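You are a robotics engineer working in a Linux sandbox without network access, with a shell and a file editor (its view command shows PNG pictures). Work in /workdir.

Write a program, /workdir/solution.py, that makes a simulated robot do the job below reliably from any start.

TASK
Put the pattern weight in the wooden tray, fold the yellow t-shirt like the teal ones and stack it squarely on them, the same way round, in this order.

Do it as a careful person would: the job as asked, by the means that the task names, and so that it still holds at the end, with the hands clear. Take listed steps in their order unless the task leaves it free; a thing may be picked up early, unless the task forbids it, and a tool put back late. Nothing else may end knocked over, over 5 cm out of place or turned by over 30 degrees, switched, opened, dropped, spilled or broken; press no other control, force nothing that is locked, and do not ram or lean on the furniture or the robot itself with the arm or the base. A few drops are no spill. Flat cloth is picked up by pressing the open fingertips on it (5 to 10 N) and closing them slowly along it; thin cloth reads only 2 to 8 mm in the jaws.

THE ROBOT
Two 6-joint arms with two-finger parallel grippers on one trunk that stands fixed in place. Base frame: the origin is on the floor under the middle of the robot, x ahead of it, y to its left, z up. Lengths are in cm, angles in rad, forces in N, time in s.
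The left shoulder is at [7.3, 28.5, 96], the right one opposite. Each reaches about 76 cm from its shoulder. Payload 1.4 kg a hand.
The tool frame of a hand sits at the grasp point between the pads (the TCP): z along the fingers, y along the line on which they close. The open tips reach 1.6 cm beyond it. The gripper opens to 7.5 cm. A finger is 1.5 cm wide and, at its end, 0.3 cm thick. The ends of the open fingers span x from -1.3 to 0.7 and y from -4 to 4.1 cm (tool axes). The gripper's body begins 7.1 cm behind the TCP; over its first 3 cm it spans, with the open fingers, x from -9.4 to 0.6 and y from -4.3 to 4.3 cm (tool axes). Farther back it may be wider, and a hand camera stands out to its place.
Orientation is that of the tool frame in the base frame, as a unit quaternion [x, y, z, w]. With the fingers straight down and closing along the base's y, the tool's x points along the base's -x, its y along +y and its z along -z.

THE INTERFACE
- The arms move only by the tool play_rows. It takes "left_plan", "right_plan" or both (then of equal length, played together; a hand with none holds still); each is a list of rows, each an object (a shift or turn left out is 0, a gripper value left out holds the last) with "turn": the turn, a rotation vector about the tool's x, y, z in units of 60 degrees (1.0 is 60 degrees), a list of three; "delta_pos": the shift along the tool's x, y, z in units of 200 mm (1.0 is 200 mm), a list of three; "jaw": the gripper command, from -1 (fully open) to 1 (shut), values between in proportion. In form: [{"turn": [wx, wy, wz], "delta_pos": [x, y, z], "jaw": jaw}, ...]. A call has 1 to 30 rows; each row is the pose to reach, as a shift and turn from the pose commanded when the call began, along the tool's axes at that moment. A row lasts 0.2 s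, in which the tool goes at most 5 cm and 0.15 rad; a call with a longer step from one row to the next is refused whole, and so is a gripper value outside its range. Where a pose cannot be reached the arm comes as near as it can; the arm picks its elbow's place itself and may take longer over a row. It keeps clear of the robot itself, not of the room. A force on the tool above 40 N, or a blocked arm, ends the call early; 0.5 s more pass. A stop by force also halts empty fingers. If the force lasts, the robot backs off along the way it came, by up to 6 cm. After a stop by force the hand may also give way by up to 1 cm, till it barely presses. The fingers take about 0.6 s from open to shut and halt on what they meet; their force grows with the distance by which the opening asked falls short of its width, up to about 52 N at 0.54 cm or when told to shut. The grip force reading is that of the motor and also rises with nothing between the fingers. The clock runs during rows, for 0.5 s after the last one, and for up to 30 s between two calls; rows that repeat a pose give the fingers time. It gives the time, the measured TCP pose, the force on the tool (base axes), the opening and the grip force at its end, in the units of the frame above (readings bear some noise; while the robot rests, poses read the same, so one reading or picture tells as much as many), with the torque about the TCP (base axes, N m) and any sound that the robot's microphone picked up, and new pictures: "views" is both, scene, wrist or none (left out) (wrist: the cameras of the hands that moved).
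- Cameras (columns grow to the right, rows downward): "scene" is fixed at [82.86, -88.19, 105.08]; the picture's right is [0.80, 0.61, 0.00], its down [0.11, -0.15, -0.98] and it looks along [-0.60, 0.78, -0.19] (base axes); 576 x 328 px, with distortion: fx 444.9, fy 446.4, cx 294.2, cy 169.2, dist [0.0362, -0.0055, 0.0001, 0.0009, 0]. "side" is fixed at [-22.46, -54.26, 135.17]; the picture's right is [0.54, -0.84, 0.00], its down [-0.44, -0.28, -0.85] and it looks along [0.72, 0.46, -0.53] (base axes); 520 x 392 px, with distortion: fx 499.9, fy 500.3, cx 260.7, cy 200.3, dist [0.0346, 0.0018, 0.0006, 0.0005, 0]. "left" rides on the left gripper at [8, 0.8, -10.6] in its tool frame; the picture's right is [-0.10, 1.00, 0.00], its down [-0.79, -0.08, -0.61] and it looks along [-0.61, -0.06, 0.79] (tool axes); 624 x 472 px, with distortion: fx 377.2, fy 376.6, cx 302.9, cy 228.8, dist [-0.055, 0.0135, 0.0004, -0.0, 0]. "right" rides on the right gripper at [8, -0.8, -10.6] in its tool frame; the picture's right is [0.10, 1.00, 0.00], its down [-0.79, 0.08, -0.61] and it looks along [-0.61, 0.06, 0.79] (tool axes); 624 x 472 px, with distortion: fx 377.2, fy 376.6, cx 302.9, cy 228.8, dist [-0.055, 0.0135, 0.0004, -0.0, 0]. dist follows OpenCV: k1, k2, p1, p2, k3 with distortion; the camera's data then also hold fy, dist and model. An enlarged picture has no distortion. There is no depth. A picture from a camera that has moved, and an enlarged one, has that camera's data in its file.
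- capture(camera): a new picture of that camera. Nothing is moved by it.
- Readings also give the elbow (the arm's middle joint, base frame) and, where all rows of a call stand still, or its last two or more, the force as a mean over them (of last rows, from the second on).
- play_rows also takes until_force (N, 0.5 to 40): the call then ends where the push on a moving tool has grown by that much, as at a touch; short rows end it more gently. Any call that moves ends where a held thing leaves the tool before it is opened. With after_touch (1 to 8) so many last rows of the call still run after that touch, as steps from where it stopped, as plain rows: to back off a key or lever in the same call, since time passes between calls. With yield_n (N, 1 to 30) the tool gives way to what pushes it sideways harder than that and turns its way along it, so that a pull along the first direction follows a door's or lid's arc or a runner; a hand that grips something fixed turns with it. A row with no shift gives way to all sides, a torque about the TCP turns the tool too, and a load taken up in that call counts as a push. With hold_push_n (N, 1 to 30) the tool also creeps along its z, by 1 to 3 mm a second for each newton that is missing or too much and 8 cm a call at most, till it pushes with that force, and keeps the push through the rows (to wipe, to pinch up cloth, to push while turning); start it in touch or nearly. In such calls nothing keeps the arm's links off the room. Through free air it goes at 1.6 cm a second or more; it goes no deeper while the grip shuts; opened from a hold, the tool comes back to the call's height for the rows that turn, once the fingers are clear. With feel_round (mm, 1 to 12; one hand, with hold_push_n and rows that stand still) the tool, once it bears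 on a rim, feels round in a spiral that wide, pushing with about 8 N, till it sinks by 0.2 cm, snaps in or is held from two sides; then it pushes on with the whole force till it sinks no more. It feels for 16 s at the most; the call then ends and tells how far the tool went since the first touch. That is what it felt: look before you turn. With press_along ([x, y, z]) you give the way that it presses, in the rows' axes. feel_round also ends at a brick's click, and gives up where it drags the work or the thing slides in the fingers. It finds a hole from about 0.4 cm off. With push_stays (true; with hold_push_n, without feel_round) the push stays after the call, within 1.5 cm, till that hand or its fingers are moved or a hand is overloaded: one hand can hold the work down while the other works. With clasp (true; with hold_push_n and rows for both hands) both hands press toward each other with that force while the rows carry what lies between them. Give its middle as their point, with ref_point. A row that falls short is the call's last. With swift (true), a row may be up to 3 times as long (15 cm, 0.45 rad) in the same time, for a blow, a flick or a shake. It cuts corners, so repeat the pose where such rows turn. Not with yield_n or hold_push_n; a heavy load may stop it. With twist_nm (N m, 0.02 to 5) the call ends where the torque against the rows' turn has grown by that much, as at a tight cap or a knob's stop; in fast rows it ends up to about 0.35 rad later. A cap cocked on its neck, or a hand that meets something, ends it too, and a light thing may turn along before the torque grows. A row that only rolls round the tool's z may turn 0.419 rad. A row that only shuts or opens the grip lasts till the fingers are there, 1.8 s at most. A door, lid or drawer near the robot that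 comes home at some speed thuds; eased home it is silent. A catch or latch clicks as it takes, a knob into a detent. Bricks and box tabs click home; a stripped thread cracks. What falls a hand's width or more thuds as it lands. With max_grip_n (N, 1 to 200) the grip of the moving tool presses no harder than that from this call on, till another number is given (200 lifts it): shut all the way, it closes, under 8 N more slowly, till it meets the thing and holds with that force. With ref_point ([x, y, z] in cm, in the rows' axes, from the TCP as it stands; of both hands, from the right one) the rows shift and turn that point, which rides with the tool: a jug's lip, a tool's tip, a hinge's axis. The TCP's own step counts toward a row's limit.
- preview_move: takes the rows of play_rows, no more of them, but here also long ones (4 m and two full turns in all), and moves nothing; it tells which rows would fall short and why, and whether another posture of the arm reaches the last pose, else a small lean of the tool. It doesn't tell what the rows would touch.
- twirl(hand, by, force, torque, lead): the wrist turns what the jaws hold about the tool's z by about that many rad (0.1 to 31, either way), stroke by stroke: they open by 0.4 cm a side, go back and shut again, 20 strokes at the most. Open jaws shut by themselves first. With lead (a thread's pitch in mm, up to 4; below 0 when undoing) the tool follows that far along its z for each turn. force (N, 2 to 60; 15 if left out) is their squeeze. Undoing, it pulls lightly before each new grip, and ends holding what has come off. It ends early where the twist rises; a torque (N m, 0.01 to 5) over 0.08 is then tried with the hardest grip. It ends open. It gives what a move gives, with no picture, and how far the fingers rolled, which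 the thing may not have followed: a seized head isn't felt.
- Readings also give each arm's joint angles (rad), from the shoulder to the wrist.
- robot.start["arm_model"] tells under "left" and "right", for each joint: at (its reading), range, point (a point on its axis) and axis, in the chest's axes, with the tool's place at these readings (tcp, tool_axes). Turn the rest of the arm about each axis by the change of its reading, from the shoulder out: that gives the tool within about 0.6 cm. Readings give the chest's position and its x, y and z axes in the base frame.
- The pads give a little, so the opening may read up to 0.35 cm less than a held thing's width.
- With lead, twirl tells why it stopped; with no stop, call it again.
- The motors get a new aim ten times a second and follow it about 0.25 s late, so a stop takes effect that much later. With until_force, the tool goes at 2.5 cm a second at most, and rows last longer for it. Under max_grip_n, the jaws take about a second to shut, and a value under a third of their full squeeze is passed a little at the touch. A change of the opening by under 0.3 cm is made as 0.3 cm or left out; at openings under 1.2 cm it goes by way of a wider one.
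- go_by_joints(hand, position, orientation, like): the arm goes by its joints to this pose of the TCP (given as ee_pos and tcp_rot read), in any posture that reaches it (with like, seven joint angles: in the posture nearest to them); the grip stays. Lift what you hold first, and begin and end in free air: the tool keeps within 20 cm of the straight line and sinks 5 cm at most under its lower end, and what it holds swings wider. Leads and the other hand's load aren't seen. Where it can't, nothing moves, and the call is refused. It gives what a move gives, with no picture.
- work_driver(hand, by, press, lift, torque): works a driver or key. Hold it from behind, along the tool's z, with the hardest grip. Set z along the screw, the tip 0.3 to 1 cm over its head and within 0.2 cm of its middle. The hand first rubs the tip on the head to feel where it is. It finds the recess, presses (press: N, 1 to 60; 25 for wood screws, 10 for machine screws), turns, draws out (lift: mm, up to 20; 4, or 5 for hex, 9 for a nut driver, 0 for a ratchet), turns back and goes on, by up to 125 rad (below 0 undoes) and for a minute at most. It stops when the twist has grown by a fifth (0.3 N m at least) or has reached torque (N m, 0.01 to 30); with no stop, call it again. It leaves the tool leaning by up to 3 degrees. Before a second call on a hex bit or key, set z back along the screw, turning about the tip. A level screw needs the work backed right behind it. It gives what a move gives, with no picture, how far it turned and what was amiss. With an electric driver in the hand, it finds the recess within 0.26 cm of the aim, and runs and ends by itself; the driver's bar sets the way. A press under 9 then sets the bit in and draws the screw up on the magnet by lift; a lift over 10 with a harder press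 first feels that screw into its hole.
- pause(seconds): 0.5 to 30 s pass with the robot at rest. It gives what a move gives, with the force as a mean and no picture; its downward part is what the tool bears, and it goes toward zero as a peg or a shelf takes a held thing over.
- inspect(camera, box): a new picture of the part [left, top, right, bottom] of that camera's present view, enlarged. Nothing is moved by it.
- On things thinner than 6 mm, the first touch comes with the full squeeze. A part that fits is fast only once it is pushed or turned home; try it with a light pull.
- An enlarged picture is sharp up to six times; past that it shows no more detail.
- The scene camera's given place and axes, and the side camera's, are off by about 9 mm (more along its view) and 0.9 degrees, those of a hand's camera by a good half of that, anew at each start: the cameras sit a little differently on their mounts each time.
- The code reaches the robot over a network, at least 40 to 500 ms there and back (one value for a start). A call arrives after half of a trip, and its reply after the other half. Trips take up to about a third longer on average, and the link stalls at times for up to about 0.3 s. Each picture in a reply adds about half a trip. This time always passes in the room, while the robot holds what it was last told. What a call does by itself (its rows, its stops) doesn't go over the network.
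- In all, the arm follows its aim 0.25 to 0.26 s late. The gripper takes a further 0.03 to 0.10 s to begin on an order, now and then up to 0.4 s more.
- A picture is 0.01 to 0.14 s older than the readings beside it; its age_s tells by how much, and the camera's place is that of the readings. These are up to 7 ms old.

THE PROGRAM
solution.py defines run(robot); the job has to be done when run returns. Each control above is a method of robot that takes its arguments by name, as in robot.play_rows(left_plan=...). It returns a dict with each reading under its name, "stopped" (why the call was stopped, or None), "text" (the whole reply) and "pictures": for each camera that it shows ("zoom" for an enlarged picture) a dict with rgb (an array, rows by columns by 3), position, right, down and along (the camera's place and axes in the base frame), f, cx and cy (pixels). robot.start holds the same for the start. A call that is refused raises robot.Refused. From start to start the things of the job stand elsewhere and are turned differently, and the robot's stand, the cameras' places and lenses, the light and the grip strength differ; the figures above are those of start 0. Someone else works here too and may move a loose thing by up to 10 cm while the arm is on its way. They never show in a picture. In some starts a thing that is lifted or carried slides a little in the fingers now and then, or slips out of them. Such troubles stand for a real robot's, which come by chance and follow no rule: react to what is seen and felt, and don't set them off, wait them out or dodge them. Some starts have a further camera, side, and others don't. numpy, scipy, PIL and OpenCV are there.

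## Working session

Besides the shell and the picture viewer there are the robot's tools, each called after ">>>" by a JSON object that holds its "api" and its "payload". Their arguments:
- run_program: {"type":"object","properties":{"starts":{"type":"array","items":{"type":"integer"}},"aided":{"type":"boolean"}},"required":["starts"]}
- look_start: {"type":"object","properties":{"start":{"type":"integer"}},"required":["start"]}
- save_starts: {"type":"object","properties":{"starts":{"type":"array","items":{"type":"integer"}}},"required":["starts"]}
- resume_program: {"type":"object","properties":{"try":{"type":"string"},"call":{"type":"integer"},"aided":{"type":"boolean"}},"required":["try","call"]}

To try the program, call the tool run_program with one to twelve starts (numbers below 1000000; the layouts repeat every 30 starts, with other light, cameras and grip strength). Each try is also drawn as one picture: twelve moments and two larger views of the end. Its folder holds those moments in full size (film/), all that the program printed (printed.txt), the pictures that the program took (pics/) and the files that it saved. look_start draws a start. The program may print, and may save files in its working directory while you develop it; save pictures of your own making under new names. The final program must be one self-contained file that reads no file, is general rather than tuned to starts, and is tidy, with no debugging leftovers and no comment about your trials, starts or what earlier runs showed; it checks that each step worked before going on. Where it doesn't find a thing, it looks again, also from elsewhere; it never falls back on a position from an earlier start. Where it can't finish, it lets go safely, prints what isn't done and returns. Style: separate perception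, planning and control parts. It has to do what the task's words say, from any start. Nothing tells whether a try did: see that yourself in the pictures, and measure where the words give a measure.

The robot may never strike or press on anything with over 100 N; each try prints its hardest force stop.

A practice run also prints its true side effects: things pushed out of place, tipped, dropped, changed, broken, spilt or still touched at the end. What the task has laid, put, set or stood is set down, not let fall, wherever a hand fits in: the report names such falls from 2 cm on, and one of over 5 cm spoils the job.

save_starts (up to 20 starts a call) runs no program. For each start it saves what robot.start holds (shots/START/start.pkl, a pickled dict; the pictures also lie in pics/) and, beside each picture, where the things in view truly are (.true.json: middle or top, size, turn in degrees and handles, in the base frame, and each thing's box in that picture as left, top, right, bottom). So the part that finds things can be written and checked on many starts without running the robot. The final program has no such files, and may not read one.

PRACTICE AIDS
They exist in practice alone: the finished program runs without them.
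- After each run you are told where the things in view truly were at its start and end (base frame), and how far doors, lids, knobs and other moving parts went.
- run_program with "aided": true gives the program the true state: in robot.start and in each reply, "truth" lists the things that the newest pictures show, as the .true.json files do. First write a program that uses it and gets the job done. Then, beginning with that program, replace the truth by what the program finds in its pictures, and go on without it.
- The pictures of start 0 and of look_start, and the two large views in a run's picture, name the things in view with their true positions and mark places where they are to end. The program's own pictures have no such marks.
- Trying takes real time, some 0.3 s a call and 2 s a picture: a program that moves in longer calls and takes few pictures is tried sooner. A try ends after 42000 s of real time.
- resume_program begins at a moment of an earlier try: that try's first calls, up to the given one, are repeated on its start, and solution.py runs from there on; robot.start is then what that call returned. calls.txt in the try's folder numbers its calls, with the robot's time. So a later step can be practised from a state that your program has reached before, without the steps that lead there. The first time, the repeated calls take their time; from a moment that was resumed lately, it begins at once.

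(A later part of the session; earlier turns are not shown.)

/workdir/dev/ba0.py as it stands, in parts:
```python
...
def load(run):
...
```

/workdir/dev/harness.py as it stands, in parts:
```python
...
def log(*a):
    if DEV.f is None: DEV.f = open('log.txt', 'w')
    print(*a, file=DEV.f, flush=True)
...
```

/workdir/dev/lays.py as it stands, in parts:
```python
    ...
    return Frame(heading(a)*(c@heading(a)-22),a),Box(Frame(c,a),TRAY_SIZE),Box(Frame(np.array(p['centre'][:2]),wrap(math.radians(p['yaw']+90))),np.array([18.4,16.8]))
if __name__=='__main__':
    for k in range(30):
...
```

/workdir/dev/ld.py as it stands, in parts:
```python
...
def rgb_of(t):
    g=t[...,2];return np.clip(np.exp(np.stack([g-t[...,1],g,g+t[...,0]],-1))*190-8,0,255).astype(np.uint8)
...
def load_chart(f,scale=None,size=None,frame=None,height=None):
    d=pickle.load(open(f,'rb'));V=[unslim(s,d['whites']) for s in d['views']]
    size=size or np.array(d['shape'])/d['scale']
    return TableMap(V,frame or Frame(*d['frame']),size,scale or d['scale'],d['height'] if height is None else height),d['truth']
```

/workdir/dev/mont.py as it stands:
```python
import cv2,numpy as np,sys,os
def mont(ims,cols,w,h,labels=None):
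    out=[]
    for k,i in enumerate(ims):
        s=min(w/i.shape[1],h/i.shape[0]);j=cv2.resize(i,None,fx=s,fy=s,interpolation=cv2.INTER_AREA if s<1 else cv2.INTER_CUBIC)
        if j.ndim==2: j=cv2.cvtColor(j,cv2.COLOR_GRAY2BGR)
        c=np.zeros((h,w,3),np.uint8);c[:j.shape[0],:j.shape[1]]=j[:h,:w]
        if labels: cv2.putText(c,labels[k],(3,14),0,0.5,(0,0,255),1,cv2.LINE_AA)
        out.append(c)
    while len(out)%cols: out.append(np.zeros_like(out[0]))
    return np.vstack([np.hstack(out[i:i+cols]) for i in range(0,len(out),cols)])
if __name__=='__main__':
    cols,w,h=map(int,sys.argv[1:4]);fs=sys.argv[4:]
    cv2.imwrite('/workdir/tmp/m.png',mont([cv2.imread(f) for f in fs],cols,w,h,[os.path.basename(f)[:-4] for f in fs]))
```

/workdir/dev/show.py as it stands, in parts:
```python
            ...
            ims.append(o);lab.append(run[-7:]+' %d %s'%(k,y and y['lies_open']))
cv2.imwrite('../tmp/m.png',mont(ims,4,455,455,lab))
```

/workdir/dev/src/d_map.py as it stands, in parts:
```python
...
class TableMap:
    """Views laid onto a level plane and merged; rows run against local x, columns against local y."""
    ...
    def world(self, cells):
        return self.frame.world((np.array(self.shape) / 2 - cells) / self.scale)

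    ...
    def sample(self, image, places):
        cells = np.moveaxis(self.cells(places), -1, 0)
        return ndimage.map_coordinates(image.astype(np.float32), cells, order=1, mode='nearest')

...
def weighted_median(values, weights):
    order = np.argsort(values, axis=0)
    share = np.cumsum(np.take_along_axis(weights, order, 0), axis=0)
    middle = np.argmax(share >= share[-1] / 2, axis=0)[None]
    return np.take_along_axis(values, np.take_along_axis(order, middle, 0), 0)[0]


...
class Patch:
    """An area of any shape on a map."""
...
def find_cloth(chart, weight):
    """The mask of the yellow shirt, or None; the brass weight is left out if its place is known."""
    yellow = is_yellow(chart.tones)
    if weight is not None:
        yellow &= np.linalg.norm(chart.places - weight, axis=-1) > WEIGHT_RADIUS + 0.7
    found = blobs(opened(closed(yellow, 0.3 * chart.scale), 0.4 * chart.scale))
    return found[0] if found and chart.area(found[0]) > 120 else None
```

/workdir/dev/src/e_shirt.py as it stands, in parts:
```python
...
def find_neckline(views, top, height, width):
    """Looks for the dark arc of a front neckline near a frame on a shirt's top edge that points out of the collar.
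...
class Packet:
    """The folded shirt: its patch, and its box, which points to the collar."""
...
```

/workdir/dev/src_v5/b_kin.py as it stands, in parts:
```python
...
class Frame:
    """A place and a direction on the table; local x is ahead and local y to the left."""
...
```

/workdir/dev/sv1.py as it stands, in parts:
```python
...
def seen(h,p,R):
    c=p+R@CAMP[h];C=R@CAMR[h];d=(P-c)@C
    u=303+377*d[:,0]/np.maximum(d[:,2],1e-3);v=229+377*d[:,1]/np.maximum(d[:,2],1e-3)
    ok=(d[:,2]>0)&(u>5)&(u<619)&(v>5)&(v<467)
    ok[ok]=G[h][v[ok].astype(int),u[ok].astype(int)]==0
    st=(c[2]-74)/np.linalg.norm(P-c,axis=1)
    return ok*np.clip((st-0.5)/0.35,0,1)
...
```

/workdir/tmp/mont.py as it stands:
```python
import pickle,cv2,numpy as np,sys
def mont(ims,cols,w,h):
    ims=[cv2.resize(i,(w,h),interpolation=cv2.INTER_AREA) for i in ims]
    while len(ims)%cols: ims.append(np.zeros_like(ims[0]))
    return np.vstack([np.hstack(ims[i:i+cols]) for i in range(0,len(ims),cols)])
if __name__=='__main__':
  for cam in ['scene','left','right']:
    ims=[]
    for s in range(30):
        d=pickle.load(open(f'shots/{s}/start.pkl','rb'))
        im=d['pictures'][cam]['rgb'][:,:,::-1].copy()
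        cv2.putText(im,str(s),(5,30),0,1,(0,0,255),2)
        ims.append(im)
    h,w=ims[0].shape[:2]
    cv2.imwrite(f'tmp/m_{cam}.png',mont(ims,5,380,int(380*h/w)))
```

```bash
cd /workdir/runs; for d in 035_* 036_*; do [ -f $d/log.txt ] || continue; echo "== $d"; grep -E "^(LIE True|PROFILE|FLAWS|TURN|SWEEP)" $d/log.txt | sed -e 's/array//g; s/  */ /g' | awk '/^LIE/{printf "\n L %s %s", $6,$7} /^TURN/{printf " T%s%s%s%s", $3,$4,$5,$6} /^SWEEP/{printf " S%d",$2} /^PROFILE/{printf " |"; for(i=4;i<=NF;i++){split($i,a,":"); split(a[2],b,"/"); printf " %.1f", b[1]+b[2]}} /^FLAWS/{ if (last!=$0) printf " F%s,%s %s %s n%s", $2,$3,$6,$7,$9; last=$0}'; echo; done | grep -v '^$' | cut -c1-230
```

```text
== 035_start0
 L 188 97 | 16.8 16.0 16.6 16.0 15.6 15.5 15.2 14.8 14.4 F[18.,17.6] 0.47 0.41 n0.040 F[18.9,17.7] 0.43 0.60 n0.049 F[19.2,17.8] 0.47 0.67 n0.053
== 035_start1
== 035_start12
 L 76 1.0 | 15.4 14.7 13.5 15.7 15.8 15.6 15.1 14.4 13.8 F[19.,18.7] 0.42 0.77 n0.049 F[19.1,19. 0.49 0.39 nneck F[19.,19.] 0.35 0.47 n0.080
== 035_start13
 L 107 1.0 | 14.9 14.7 16.7 16.7 16.2 15.6 15.3 15.3 15.0 F[18.9,19.3] 0.46 0.67 n0.069 F[18.4,19.8] 0.38 0.38 n0.065 F[18.4,20. 0.88 0.45 nneck
== 035_start18
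 L 71 1.0 | 14.9 14.9 16.0 16.5 15.9 15.1 15.2 14.5 13.4 F[18.5,17.6] 0.75 1.12 n0.026
 L 84 1.0 | 13.8 18.5 15.3 14.2 14.0 13.8 13.4 13.1 12.8
== 035_start2
== 035_start25
 L 84 1.0 | 16.5 16.1 16.9 16.1 15.6 15.6 17.3 15.6 14.1 F[18.8,20. 0.89 0.60 nneck F[18.1,21.9] 0.74 1.72 n0.056
== 035_start26
 L 86 1.0 | 16.3 16.3 16.5 16.3 16.2 15.6 15.5 15.0 14.5
 L 178 83 | 14.7 13.8 15.0 15.4 14.9 16.0 16.0 14.9 14.0
== 035_start3
 L 78 1.0 | 14.9 15.1 15.5 15.3 14.8 14.5 14.5 14.4 13.9 F[19.1,16.9] 0.47 0.29 n0.044 F[19.2,17.2] 0.42 0.55 n0.066 F[19.3,17.2] 0.43 0.53 n0.072
== 035_start5
 L 87 1.0 | 16.2 16.4 16.7 15.5 14.8 14.5 14.4 14.1 13.3
 L 84 1.0 | 18.2 17.3 17.1 15.7 15.0 14.5 14.3 13.9 13.7 F[17.1,21.2] 0.92 1.09 n0.019 F[19.1,19.9] 0.84 0.81 n0.070 F[19.,18.1] 0.50 0.36 n0.073
== 035_start8
== 035_start9
 L 81 0.99 | 14.2 16.2 16.7 15.8 15.0 16.9 17.3 16.3 14.8 F[19.4,19.4] 0.46 0.57 n0.072 F[17.4,20.4] 0.47 0.77 n0.070 F[17.6,19.6] 0.39 0.52 n0.080
== 036_start1
 L 76 1.0 T[28.417.] T[25.719.8] T[2.113.6] S4 | 12.8 13.6 15.7 16.5 16.1 15.4 15.0 14.0 13.5 F[18.7,17.5] 0.61 0.33 n0.041
 L 92 1.0 T[27.520.9] T[26.117.4] S4 | 13.2 14.6 16.2 16.6 16.5 16.2 15.6 15.1 14.3 F[19.3,17.7] 0.35 0.62 n0.045 F[18.4,19.8] 0.46 0.46 n0.059 F[18.2,19.6] 0.46 0.38 n0.060
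== 036_start10
 L 88 1.0 T[28.721.1] T[28.818.5] S4 S4 | 15.2 15.1 16.6 17.1 17.0 17.1 17.3 17.1 16.4 F[19.,18.4] 0.29 0.22 n0.062
 L 91 1.0 T[22.18.4] T[27.620.8] T[5.413.9] S4 | 13.8 14.5 15.7 14.5 14.5 15.3 15.3 14.8 14.3 F[18.4,16.6] 0.46 0.55 n0.059
 L 93 1.0 T[24.919.4] T[26.620.3] S4 | 14.2 15.3 16.8 16.5 16.2 16.0 15.9 15.3 14.6 F[18.2,19.5] 0.39 0.24 n0.054 F[18.7,20. 0.89 0.33 nneck F[19.,19.9] 0.37 0.32 n0.057
== 036_start14
 L 86 1.0 T[24.218.5] T[23.117.] S4 S4 | 16.6 14.8 16.4 16.0 15.5 15.0 17.2 16.0 15.0 F[17.9,17.4] 0.31 0.59 n0.046
 L 79 1.0 T[25.918.4] T[22.217.] S4 | 16.0 15.0 15.9 15.6 15.7 15.9 14.9 13.7 12.9 F[18.2,16.4] 0.21 0.27 n0.036 F[18.4,16.7] 0.23 0.32 n0.055 F[18.3,16.5] 0.17 0.20 n0.063
== 036_start15
 L 94 1.0 T[23.118.6] T[25.918.7] S4 | 16.5 16.0 16.7 16.6 16.1 15.6 16.8 16.8 15.2 F[18.2,18.3] 0.22 0.35 n0.051
== 036_start2
 L 79 1.0 T[24.217.8] T[30.916.4] S4 S4 S11 | 17.5 16.6 14.2 17.2 17.3 17.8 17.6 15.7 14.5 F[18.6,19.6] 0.30 0.23 n0.053 F[18.3,19.9] 0.34 0.24 n0.048 F[18.7,19.5] 0.26 0.23 n0.048
== 036_start20
 L 75 1.0 T[23.617.8] T[28.717.9] S4 T[29.710.4] S4 S11 | 16.8 15.1 14.1 16.7 16.3 16.2 15.7 13.8 10.9
 L 75 1.0 T[24.317.8] T[30.916.9] S4 S4 | 14.6 13.9 16.1 16.4 15.7 15.4 15.2 14.5 13.1 F[19.4,18.3] 0.55 0.52 n0.054 F[17.3,16.4] 0.36 0.32 n0.029
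== 036_start22
 L 87 0.99 T[24.15.4] T[28.421.3] T[30.410.3] T[3.12.5] S4 | 14.1 14.8 16.2 17.4 17.8 17.0 16.1 15.3 15.0 F[17.8,18.5] 0.55 0.59 n0.020
 L 77 1.0 T[22.615.8] T[27.620.1] S4 | 14.5 14.3 15.8 16.1 17.7 18.3 18.4 17.2 15.5 F[18.7,20.6] 0.57 0.76 n0.067
 L 81 1.0 T[23.316.5] T[26.318.] S4 | 15.0 15.6 16.6 16.3 15.5 16.4 15.2 14.8 14.5 F[18.9,17.9] 0.35 0.36 n0.058 F[18.3,18.1] 0.41 0.29 n0.071 F[18.2,18.5] 0.45 0.33 n0.069
== 036_start24
 L 73 1.0 T[28.616.1] T[26.216.1] S4 S4 S11 | 17.0 17.0 16.5 16.2 15.5 15.0 14.3 13.8 13.0 F[18.,17.5] 0.33 0.60 n0.050
 L 80 1.0 T[27.516.9] T[23.517.] T[3.313.3] | 13.4 14.3 14.7 14.5 14.1 14.0 13.7 14.0 13.8
 L 79 1.0 T[23.18.4] T[29.917.7] | 15.8 15.5 15.0 14.2 13.9 13.3 15.3 14.7 12.9 F[18.3,16.2] 0.35 0.44 n0.038 F[17.4,15. 1.10 0.52 nneck
== 036_start27
 L 179 88 T[30.917.3] T[28.720.6] S4 | 13.5 14.7 16.2 16.5 16.2 15.7 15.4 14.7 14.4 F[18.4,17.2] 0.38 0.44 n0.056
== 036_start28
 L 75 1.0 T[24.318.5] T[30.517.6] S4 S4 S11 | 16.1 16.3 15.9 16.4 16.1 16.1 15.9 14.7 12.9 F[17.8,18.5] 0.44 0.28 n0.032
 L 192 94 T[26.520.6] T[29.319.1] | 16.2 16.3 16.3 16.2 15.8 15.4 15.0 14.6 13.9 F[19.,17.8] 0.40 0.45 n0.040 F[19.,17.9] 0.39 0.49 n0.074 F[19.1,18. 0.08 0.40 nneck
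== 036_start29
 L 78 1.0 T[28.821.7] T[28.16.7] T[3.712.9] T[1.413.1] S4 S11 | 10.8 11.6 13.7 15.4 15.6 15.5 15.1 15.0 14.6 F[18.1,15.8] 0.79 0.70 n0.049
 L 76 1.0 T[26.819.] T[28.320.9] T[6.813.]
 L 76 1.0 T[28.517.8] T[29.618.9] T[4.12.9] T[4.613.8] S4 S4 S11 | 13.7 15.7 16.3 17.3 17.3 17.2 16.3 0.9
== 036_start8
 L 74 1.0 T[24.619.2] T[22.518.4] T[4.613.3] S4 S4 S11 | 14.9 18.2 14.1 14.9 15.1 14.9 15.4 14.4 14.3
 L 82 1.0 T[23.718.8] T[23.418.] T[4.12.6] S4 S4 | 14.8 15.5 14.9 14.6 14.2 14.6 14.5 12.9 12.5 F[18.,17.] 0.58 0.70 n0.031 F[18.1,17.7] 0.79 0.85 n0.077 F[17.7,17.2] 0.58 0.79 n0.053
```

```bash
cd /workdir/runs; ls 036_start15 | head -5; for s in 15 27; do grep -n -B3 -A7 "arm was blocked" 036_start$s/log.txt | cut -c1-260 | head -24; echo; done; python3 -c "
import json;T=json.load(open('/workdir/shots/0/pics/000_scene.true.json'));print([t for t in (T if isinstance(T,list) else T['things']) if 'weight' in t['name'] or 'tray' in t['name']])"
```

```text
calls.txt
ch01_run.pkl
ch01_run.png
ch02_hand_.pkl
ch02_hand_.png
120-103 t261 +3.1 R1209 carry/glide/follow |l [72.5  5.1 37. ] e[ 0.  -0.1 -1.2] F[ 4 -2  4] w0.37 |r [ 71.8 -13.6  37.3] e[-0.7  0.6 -0.9] F[-5 -1 -2] w0.33 g14 
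121-104 t263 +1.6 R1227 carry/glide/follow |l [72.9  6.4 34.2] e[ 0.4 -0.6 -4. ] F[11 -4  5] w0.37 |r [ 72.1 -15.6  40.3] e[-0.4  0.4  2.1] F[-8 -2 -4] w0.33 g17 
122-105 t264 +1.6 R1243 carry/glide/follow |l [73.   7.7 33.5] e[ 0.5 -1.  -4.7] F[10 -4  4] w0.37 |r [ 72.2 -16.9  38.6] e[-0.3  0.8  0.4] F[ 1  1 -1] w0.33 g20 
123:106 t269 +4.5 R1285 carry/glide/follow |l [49.1  3.1  7.1] e[18.8 -5.1  7.1] F[ 5 -3  3] w0.37 |r [ 31.2 -16.6   0.1] e[0.9 0.7 0.1] F[1 0 1] w0.33 g13 stopped in row 16 (left hand): the arm was blocked; the commanded pose is now the measured one
124:BLOCKED stopped in row 16 (left hand): the arm was blocked; the commanded pose is now the measured one glide/follow/binit
125-107 t270 +0.8 R1291 put_down/glide/follow |l [49.1  3.1  7. ] e[0.1 0.  2. ] F[0 0 0] w0.37 |r [ 31.2 -16.5   0.1] e[-0.  -0.1  0. ] F[0 1 1] w0.33 g12  left hand out of reach, approached as far as the arm can: row 1 (row 1: joint 4 at its end (1 is at the
126-108 t271 +1.4 R1300 put_down/let_go/jaws |l [49.1  3.   7. ] e[0. 0. 2.] F[ 6 -3  3] w7.50 |r [ 31.2 -16.5   0.1] e[-0.  -0.1  0. ] F[0 0 0] w7.50 g12 
127-109 t272 +1.0 R1306 let_go/glide/follow |l [48.8  3.4 11.3] e[-0.2  0.4 -5.7] F[-1  1 -1] w7.50  left hand out of reach, approached as far as the arm can: row 2 (row 2: joint 4 at its end (1 is at the shoulder); short by 0.9 cm and 0.0 rad)
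128-110 t274 +1.6 R1313 let_go/glide/follow |r [ 31.4 -16.3  12. ] e[ 0.2  0.1 -0.1] F[ 0 -1 -3] w7.50 
129-111 t276 +2.5 R1314 let_go/rest/travel |l [25.6 29.2 23.3] e[ 0.6 -0.5 -1.5] F[2 0 1] w7.50 |r [ 22.6 -38.1  24.5] e[0.4 0.4 0. ] F[ 0  0 -3] w7.50 g42 
130-112 t277 +0.8 R1315 let_go/rest/anchor |l [25.7 29.2 23.2] e[ 0.7 -0.4 -1.6] F[ 3 -1  3] w7.50 |r [ 22.4 -38.5  24.5] e[ 0.2 -0.   0. ] F[ 0  0 -2] w7.50 g42 
131-113 t278 +0.9 R1315 let_go/rest/anchor |l [25.1 29.6 25.2] e[ 0.1 -0.1  0.4] F[ 1 -1  3] w7.50 |r [ 22.4 -38.5  24.5] e[0.2 0.  0. ] F[ 1  1 -3] w7.50 g42 

477-378 t1014 +0.8 R4891 put_down/glide/follow |l [75.3 14.2 31.6] e[ 1.   0.  26.6] F[10 -3  1] w0.41 |r [ 75.9 -14.4  31.9] e[ 0.2  0.2 26.9] F[8 1 4] w0.31 g19  right hand out of reach, approached as far as the arm can: row 1 (row 1: joint 3 at its end (1 i
478-BLOCKED a pose is out of reach glide/follow/binit
479-379 t1015 +1.4 R4906 put_down/let_go/jaws |l [75.8 14.4 33.8] e[0.5 0.3 2.3] F[ 7 -2  2] w7.49 |r [ 76.1 -14.6  26. ] e[ 0.1  0.2 -6. ] F[0 0 0] w7.50 g19  right hand out of reach, approached as far as the arm can: row 1 (row 1: the arm is stretched; short
480:380 t1018 +3.5 R4913 let_go/rest/travel |l [25.4 28.2 22.8] e[ 0.7 -1.6 -1.8] F[1 1 0] w7.49 |r [ 54.2 -50.8  23.6] e[ 31.2 -11.5  -1.5] F[ 6 -2  4] w7.50 g47 stopped in row 12 (right hand): the arm was blocked; the commanded pose is now the measured one
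481:BLOCKED stopped in row 12 (right hand): the arm was blocked; the commanded pose is now the measured one rest/travel/binit
482-381 t1020 +1.1 R4914 put_down/let_go/jaws |l [25.4 28.2 22.8] e[ 0.1 -0.1  0. ] F[0 0 0] w7.49 |r [ 50.3 -48.8  15.6] e[-3.8  2.2 -7.9] F[ 6 -3  0] w7.50 g47 
483-382 t1022 +2.8 R4915 let_go/rest/travel |l [24.7 29.8 24.2] e[-0.   0.  -0.5] F[-1 -1 -3] w7.49 |r [ 22.8 -38.9  25.7] e[-0.2  0.5  0.5] F[1 0 3] w7.50 g42 
484-383 t1023 +0.8 R4916 let_go/rest/anchor |l [24.7 29.9 24.2] e[ 0.   0.1 -0.4] F[-2 -1 -2] w7.49 |r [ 22.9 -38.9  25.7] e[-0.1  0.4  0.5] F[2 0 2] w7.50 g42 
485-384 t1024 +0.8 R4916 let_go/rest/anchor |l [24.7 29.9 24.2] e[ 0.   0.1 -0.4] F[-2 -2 -2] w7.49 |r [ 22.8 -39.1  25.7] e[-0.2  0.2  0.5] F[0 1 2] w7.50 g41 
486-DIP -0.4
487-385 t1028 +3.7 R4919 chart/photograph/travel |l [39.2  3.9 33.7] e[-0.1  0.1 -0.3] F[-1  4 -2] w7.49 
488-386 t1033 +4.9 R4922 chart/photograph/travel |l [45.5 -3.8 30.3] e[-0.   0.  -0.1] F[-4  2 -2] w7.49 

[{'name': 'pattern weight', 'centre': [53.4, -35.1, 75.8], 'size': [4.8, 4.8, 3.6], 'yaw': -31.0, 'tilt': 0, 'foot_top_z': [74.0, 77.6], 'box': [335, 272, 369, 307]}, {'name': 'wooden tray', 'top': [50.0, 12.5, 74.5], 'size': [10.6, 17.6], 'yaw': 90.0}, {'name': 'wooden tray', 'centre': [50.0, 12.5, 75.1], 'size': [12.0, 19.0, 2.2], 'yaw': -90.0, 'tilt': 0, 'foot_top_z': [74.0, 76.2], 'box': [394, 197, 492, 231]}]
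```

```bash
cd /workdir/runs; for d in 03[3-6]_*; do [ -f $d/log.txt ] && grep -H -B1 -E "push/.*stopped" $d/log.txt | sed 's/log.txt//; s/the commanded pose is now the measured one//' | cut -c1-250; done; grep -n "PILE_HEIGHT\s*[,=]\|PILE_SIZE\s*[,=]" ../dev/src/d_map.py ../dev/src/e_shirt.py | head -3; cat 03[56]_*/log.txt | grep -c "push/follow"; grep -n "def inner_point" -A12 ../dev/src/e_shirt.py; grep -n "class Box" -A22 ../dev/src/*.py | cut -d- -f3-
```

```text
035_start13/-199 t567 +1.7 R1885 push/glide/follow |r [35.7  1.3  0.6] e[-0.3  0.4 -0.1] F[-5 -7  1] w0.00 
035_start13/:200 t568 +1.2 R1888 slide/push/follow |r [35.2 -0.4  0.6] e[ 0.1 11.7 -0.1] F[-1 -4  0] w0.00 stopped in row 3 (right hand): the force on the tool passed its limit at 40 N (the readings are from after the stop); 
035_start5/-413 t1093 +1.7 R3778 push/glide/follow |r [42.6 -8.3  0.7] e[0.1 0.4 0. ] F[-6 -5  0] w0.00 
035_start5/:414 t1094 +1.1 R3779 slide/push/follow |r [42.6 -8.9  0.6] e[-1.9 12.9 -0.1] F[-6 -4  0] w0.00 stopped in row 3 (right hand): the force on the tool passed its limit at 40 N (the readings are from after the stop); 
036_start20/-486 t1219 +1.8 R5072 push/glide/follow |r [ 41.1 -46.3   1. ] e[-0.1 -0.1  0.3] F[-6  4  2] w0.00 
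036_start20/:487 t1220 +1.1 R5073 push/push/follow |r [ 41.1 -45.4   0.6] e[  1.8 -12.4  -0.1] F[-5  4  1] w0.00 stopped in row 3 (right hand): the force on the tool passed its limit at 40 N (the readings are from after the stop); 
../dev/src/d_map.py:269:PILE_SIZE, PILE_HEIGHT = np.array([19.2, 17.3]), 4.0
180
../dev/src/d_map.py:143:class Box:
    """A rectangle on the table: its middle and direction, and its length and width."""
    frame: Frame
    size: np.ndarray

    def corners(self):
        return self.frame.world(np.array([[1, 1], [1, -1], [-1, -1], [-1, 1]]) * self.size / 2)

    def distance(self, places):
        beyond = np.abs(self.frame.local(places)) - self.size / 2
        return np.linalg.norm(np.maximum(beyond, 0), axis=-1) + np.minimum(beyond.max(-1), 0)


class Patch:
    """An area of any shape on a map."""

    def __init__(self, chart, mask):
        self.chart, self.mask = chart, mask
        self.depth, self.outline = chart.depth(mask), chart.outline(mask)
        self.middle, self.area = chart.places[mask].mean(0), chart.area(mask)

    def distance(self, places):
        return -self.chart.sample(self.depth, places)
```

```bash
cd /workdir/dev; sed -n 1,172p src/e_shirt.py; grep -n "def inner_point" -A8 src/d_map.py; cat t24.py | head -30; cat ld.py | head -30
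```

```text
# ======================================================================================
# Perception: how the shirt lies
# ======================================================================================

class Pattern:
    """The flat t-shirt: x runs from the hem's middle to the collar, y across."""
    LENGTH, HALF_WIDTH = 38.5, 13.5
    HEM, ARMPIT, CUFF, SLEEVE_TIP, SHOULDER, NECK = np.array(
        [(0, HALF_WIDTH), (22.8, HALF_WIDTH), (22.3, 17.6), (29.0, 21.3), (34.7, 11.0), (LENGTH, 3.8)])
    SCALE, ORIGIN = 4, np.array([-25.0, -45.0])

    def __init__(self):
        half = np.array([self.HEM, self.ARMPIT, self.CUFF, self.SLEEVE_TIP, self.SHOULDER, self.NECK])
        self.outline = np.vstack([half, half[::-1] * (1, -1)])
        mask = np.zeros((85 * self.SCALE, 90 * self.SCALE), np.uint8)
        cv2.fillPoly(mask, [np.round((self.outline - self.ORIGIN)[:, ::-1] * self.SCALE).astype(np.int32)], 1)
        beyond = (ndimage.distance_transform_edt(1 - mask) - ndimage.distance_transform_edt(mask)) / self.SCALE
        slope = np.dstack(np.gradient(ndimage.gaussian_filter(beyond, 1.5)))
        self.field = np.dstack([beyond, slope / (np.linalg.norm(slope, axis=-1, keepdims=True) + 1e-6)])

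    def lookup(self, points):
        """For points in the pattern's frame: how far outside its outline, and the outline's normal."""
        cells = np.clip(np.round((points - self.ORIGIN) * self.SCALE).astype(int), 0, np.array(self.field.shape[:2]) - 1)
        found = self.field[cells[..., 0], cells[..., 1]]
        return found[..., 0], found[..., 1:]

    def agreement(self, points, normals):
        """How well outline points follow the pattern's; those inside it may be folds and cost nothing."""
        beyond, own = self.lookup(points)
        along = np.clip((own * normals).sum(-1), 0, 1) ** 6
        return np.exp(-beyond ** 2 / 1.6) * along - 0.3 * np.clip(beyond - 0.7, 0, 4)

    def fit(self, patch, angles=np.radians(np.arange(0, 360, 6))):
        """The frame in which the pattern best explains a patch of cloth, and the length of outline that it explains."""
        points, normals = patch.rim(1.0)
        middle = np.array([0.55 * self.LENGTH, 0.0])

        def best_of(angles, centre, offsets):
            grid = np.array(list(itertools.product(offsets, repeat=2)))
            results = []
            for angle in angles:
                frame = Frame(centre, angle)
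                scores = self.agreement(frame.local(points) + middle - grid[:, None], normals @ rot_z(angle)[:2, :2]).sum(1)
                results.append((scores.max(), angle, frame.world(grid[scores.argmax()])))
            return sorted(results, key=lambda result: -result[0])

        rough = best_of(angles, patch.middle, np.arange(-9, 9.1, 1.0))[:4]
        fine = [best_of(angle + np.radians(np.arange(-4, 5)), centre, np.arange(-1.25, 1.3, 0.25))[0] for _, angle, centre in rough]
        score, angle, centre = max(fine, key=lambda result: result[0])
        return Frame(Frame(centre, angle).world(-middle), angle), score


PATTERN = Pattern()


def far_corners(patch):
    """Two points of a heap that stick out and lie far apart, the sharper one first."""
    points, _ = patch.rim(0.5)
    kernel = disc(3.5 * patch.chart.scale)
    sharp = 0.5 - patch.chart.sample(cv2.filter2D(patch.mask.astype(np.float32), -1, kernel / kernel.sum()), points)
    score = np.linalg.norm(points[:, None] - points, axis=-1) + 25 * (sharp[:, None] + sharp)
    return points[sorted(np.unravel_index(score.argmax(), score.shape), key=lambda k: -sharp[k])]


def end_corners(patch, angle):
    """The two corners of the straightest edge that faces about this way, the left one first."""
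    points, normals = patch.rim(0.5)
    edges = []
    for turn in np.radians(np.arange(-45, 46, 3)):
        behind = (points @ heading(angle + turn)).max() - points @ heading(angle + turn)
        support = np.exp(-(behind / 1.6) ** 2) * np.clip(normals @ heading(angle + turn), 0, 1) ** 4
        edges.append((support.sum() * math.cos(0.8 * turn), angle + turn))
    local = Frame(patch.middle, max(edges)[1]).local(points)
    behind = local[:, 0].max() - local[:, 0]
    return points[[np.argmax(side * local[:, 1] - 0.9 * behind - np.maximum(behind - 5, 0)) for side in (1, -1)]]


def find_neckline(views, top, height, width):
    """Looks for the dark arc of a front neckline near a frame on a shirt's top edge that points out of the collar.

    The arc is so wide a line. Gives how dark it is, and the frame that fits it best.
    """
    chart = TableMap(views, Frame(top.world((-4, 0)), top.angle), (20, 20), 8, height)
    shifts = np.array(list(itertools.product(np.arange(-2.5, 2.6, 0.25), repeat=2)))
    turns = np.radians([-12, 0, 12])
    arc = np.array([[(-0.5, 0) - headings(np.radians(np.arange(-70, 71, 5))) * (np.array([6.2, 5.0]) + beside) @ rot_z(turn)[:2, :2].T
                     for beside in (-width, 0, width)] for turn in turns])
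    places = top.world(shifts[:, None, None, None] + arc)
    results = []
    for layer, weight in zip(chart.layers, chart.weights):
        light = chart.sample(ndimage.gaussian_filter(layer[..., 2], width * chart.scale / 4), places)
        clear = chart.sample((weight > 0) & ~is_bare(layer), places).min(2) > 0.9
        darker = np.minimum(light[:, :, 0], light[:, :, 2]) - light[:, :, 1]
        scores = (np.clip(darker, -0.05, 0.08) * clear).mean(-1)
        shift, turn = np.unravel_index(scores.argmax(), scores.shape)
        results.append((scores.max(), Frame(top.world(shifts[shift]), top.angle + turns[turn])))
    return max(results, key=lambda result: result[0])


class Lie:
    """How the shirt lies: its patch, the pattern's frame on it, and the length of outline that the pattern explains."""
    BODY = np.array(list(itertools.product(np.arange(1.5, 33, 1.5), np.arange(-11, 11.1, 1.0))))
    MIDDLE = np.array(list(itertools.product(np.arange(4, 32, 0.5), np.arange(-10, 10.1, 0.25))))
    NECKLINE = 0.042

    def __init__(self, patch, frame, score=0.0):
        self.patch, self.frame, self.score = patch, frame, score
        self.along, self.across = heading(frame.angle), heading(frame.angle + math.pi / 2)

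    @classmethod
    def fitted(cls, patch, expected):
        """With its collar in about the expected direction, unless another fits much better."""
        fits = [PATTERN.fit(patch, expected + np.radians(np.arange(*turns, 6))) for turns in ((-48, 49), (54, 307))]
        return cls(patch, *fits[int(fits[1][1] > fits[0][1] + 12)])

    def centred(self):
        """With the frame moved to the middle of the hem and between the shoulders, once the sides are folded in."""
        middle = np.median([self.extent(1, x, x + 2)[1] - self.extent(-1, x, x + 2)[1] for x in range(16, 35, 2)]) / 2
        hem = self.patch.exit(self.frame.world((12, middle)), -self.along, 20)
        return Lie(self.patch, Frame(hem, self.frame.angle))

    def cover(self):
        """The share of the pattern's body on which there is cloth."""
        return float((self.patch.distance(self.frame.world(self.BODY)) < 0).mean())

    def creases(self):
        """The share of the body on which narrow shades show creases."""
        chart, places = self.patch.chart, self.frame.world(self.MIDDLE)
        shades, weights = [], []
        for layer, weight in zip(chart.layers, chart.weights):
            fine, coarse = (ndimage.gaussian_filter(layer[..., 2], width * chart.scale) for width in (0.25, 0.9))
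            shades.append(np.abs(chart.sample(fine - coarse, places)))
            weights.append(chart.sample(weight * ndimage.minimum_filter(weight > 0, 4 * chart.scale), places))
        return float((weighted_median(np.array(shades), np.array(weights)) > 0.05).mean())

    def extent(self, side, first, last):
        """The outermost point on one side within a stretch of the pattern's length, as its x and its distance from the middle."""
        local = self.frame.local(self.patch.outline) * (1, side)
        return local[np.argmax(local[:, 1] - 100 * ((local[:, 0] < first) | (local[:, 0] > last)))]

    def neckline(self):
        top = Frame(self.frame.world((PATTERN.LENGTH, 0)), self.frame.angle)
        return find_neckline(self.patch.chart.views, top, 0.6, 0.5)[0]

    def is_face_up(self):
        return self.neckline() > self.NECKLINE

    def corner(self, start, end, side, reach, inset):
        """From a place of the pattern on toward one end of the cloth and then toward one side, keeping so far inside."""
        place = self.patch.exit(self.frame.world(start), end * self.along, 24) - inset[0] * end * self.along
        return self.patch.exit(place, side * self.across, reach) - inset[1] * side * self.across

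    def hem_corner(self, side, inset=(1.2, 1.6)):
        return self.corner((19, 10.5 * side), -1, side, 7, inset)

    def shoulder(self, side):
        return self.corner((26, 9.5 * side), 1, side, 3.5, (1.3, 1.6))


def collar_darkness(views, box, height):
    """How plainly a neckline shows at the front end of a folded shirt."""
    return find_neckline(views, Frame(box.frame.world((PILE_SIZE[0] / 2 - 0.3, 0)), box.frame.angle), height, 0.8)[0]


def turned_to_collar(views, outline, height, expected):
    """The box of a folded shirt, pointing to the end where its collar shows; in doubt, in the expected direction."""
    boxes = [square_up(outline, expected + quarter * math.pi / 2) for quarter in range(4)]
    return max(boxes, key=lambda box: collar_darkness(views, box, height) + 0.008 * math.cos(box.frame.angle - expected))


182:    def inner_point(self, wanted, depth, allowed=True):
183-        """The allowed place nearest to the wanted one that lies at least so deep within the patch."""
184-        depths = np.where(allowed, self.depth, -1)
185-        places = self.chart.places[depths >= min(depth, depths.max())]
186-        return places[np.linalg.norm(places - wanted, axis=1).argmin()]
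187-
188-
189-def fit_box(outline):
190-    """The rectangle whose sides best follow an outline; its length is the longer side."""
from ld import *
import re
R=Reach({h:ArmModel(h) for h in HANDS});out=[]
for d in glob.glob('../runs/0[23]*_start*'):
    if not os.path.exists(d+'/log.txt'): continue
    L=open(d+'/log.txt').read().split('\n')
    for i,l in enumerate(L):
        if l.startswith('PINCH'):
            try: P=eval(l[6:].replace('array','np.array'))
            except: continue
            j=next((k for k in range(i+1,len(L)) if L[k].startswith(('PINCH','CHART'))),len(L))
            bad=any('would meet' in x for x in L[i:j])
            for h,(p,a) in P.items():
                h={'l':'left','r':'right'}[h];q=R.joints(h,Pose(at_height(p,0),*np.radians(a)));B=arm_balls(h,q)
                out.append((round(B[-1][0],1),round(body_gap(B),1),d[8:],h[0],p,a,B[-1],bad))
out.sort(key=lambda o:o[0])
for o in out[:14]+[o for o in out if o[-1]]: print(*o)
from lib import *
import glob
def rgb_of(t):
    g=t[...,2];return np.clip(np.exp(np.stack([g-t[...,1],g,g+t[...,0]],-1))*190-8,0,255).astype(np.uint8)
def poly(im,ch,P,col,closed=True,k=1): cv2.polylines(im,[np.round(ch.cells(P)[:,::-1]*k).astype(np.int32)],closed,col,1,cv2.LINE_AA)
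def unslim(s,whites=None):
    v=View.__new__(View);v.__dict__.update(s);v.rgb=cv2.imdecode(s['jpg'],1)
    if s['free'] is not None: v.free=np.unpackbits(s['free'])[:v.rgb.shape[0]*v.rgb.shape[1]].reshape(v.rgb.shape[:2])>0
    if whites: v.tones=log_tones(v.rgb)-whites[v.hand]
    return v
def load_chart(f,scale=None,size=None,frame=None,height=None):
    d=pickle.load(open(f,'rb'));V=[unslim(s,d['whites']) for s in d['views']]
    size=size or np.array(d['shape'])/d['scale']
    return TableMap(V,frame or Frame(*d['frame']),size,scale or d['scale'],d['height'] if height is None else height),d['truth']
```

```bash
cd /workdir/dev; cat > pk.py <<'E'
# packets sheet: python3 pk.py w cols RUN... ; last packet look after each roll, and last stack look
from ld import *
import sys
def items(runs):
    for r in runs:
        for d in sorted(glob.glob(f'../runs/{r}_start*'),key=lambda d:int(d.split('start')[1])):
            if not os.path.exists(d+'/log.txt'): continue
            ch=None;seen=[];ang=0
            for l in open(d+'/log.txt'):
                if l.startswith('CHART'): ch=l.split()[1]
                if l.startswith('LIE True'): ang=math.radians(float(l.split(']')[1].split()[0]))-math.pi
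                if l.startswith('FLAWS') and ch not in [s[0] for s in seen]: seen.append((ch,ang))
            fl=[s for s in seen if 'flaw' in s[0]]
            for c,a in [s for s in seen if 'flaw' not in s[0]]+fl[-1:]: yield d,c,a
def shade(ch,places,a=0.25,b=0.9):
    S=[];W=[]
    for layer,w in zip(ch.layers,ch.weights):
        f,c=(ndimage.gaussian_filter(layer[...,2],k*ch.scale) for k in (a,b))
        S.append(np.abs(ch.sample(f-c,places)));W.append(ch.sample(w*ndimage.minimum_filter(w>0,4*ch.scale),places))
    return weighted_median(np.array(S),np.array(W))
if __name__=='__main__':
    w,cols=int(sys.argv[1]),int(sys.argv[2]);T=[]
    for d,c,a in items(sys.argv[3:]):
        if os.environ.get('K') and os.environ['K'] not in c: continue
        ch,_=load_chart(f'{d}/{c}.pkl');p=Packet(Patch(ch,find_cloth(ch,None)),a if 'flaw' not in c else ch.frame.angle);b=p.box
        nk=find_neckline(ch.views,Frame(b.frame.world((b.size[0]/2-0.3,0)),b.frame.angle),ch.height+0.5,0.5)
        P=b.frame.world(np.array(list(itertools.product(np.arange(-7,1.6,0.25),np.arange(-6,6.1,0.25)))))
        s=shade(ch,P)
        hi=TableMap(ch.views,b.frame,(25,25),w/25,ch.height+0.5);k=int(np.argmax([x.mean() for x in hi.weights]));im=rgb_of(hi.layers[k]).astype(float)
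        g=im.mean(2);m=np.median(g[w//3:-w//3,w//3:-w//3]);im=np.clip((g-m)*3+140,0,255).astype(np.uint8)[::-1,::-1];im=cv2.cvtColor(np.ascontiguousarray(im),cv2.COLOR_GRAY2BGR)
        t=f"{d.split('/')[2][1:3]}/{d.split('start')[1]}:{c[2:4]}{'S' if 'flaw' in c else ''} n{nk[0]*1000:.0f} c{(s>0.03).mean()*100:.0f}"
        cv2.putText(im,t,(2,11),0,0.4,(0,0,255),1,cv2.LINE_AA);T.append(cv2.resize(im,(w,w)))
    T+=[T[0]*0]*(-len(T)%cols);cv2.imwrite('../tmp/m.png',np.vstack([np.hstack(T[i:i+cols]) for i in range(0,len(T),cols)]))
E
cat lib.py | head; python3 pk.py 200 8 035 036
```

```text
import glob as _g,pickle,time,json,sys,os
for _f in sorted(_g.glob('/workdir/dev/src/*.py')): exec(compile(open(_f).read(),_f,'exec'))
np.set_printoptions(precision=2,suppress=True,linewidth=170)
from mont import mont
def save(im,n='m'): cv2.imwrite(f'/workdir/tmp/{n}.png',im)
```

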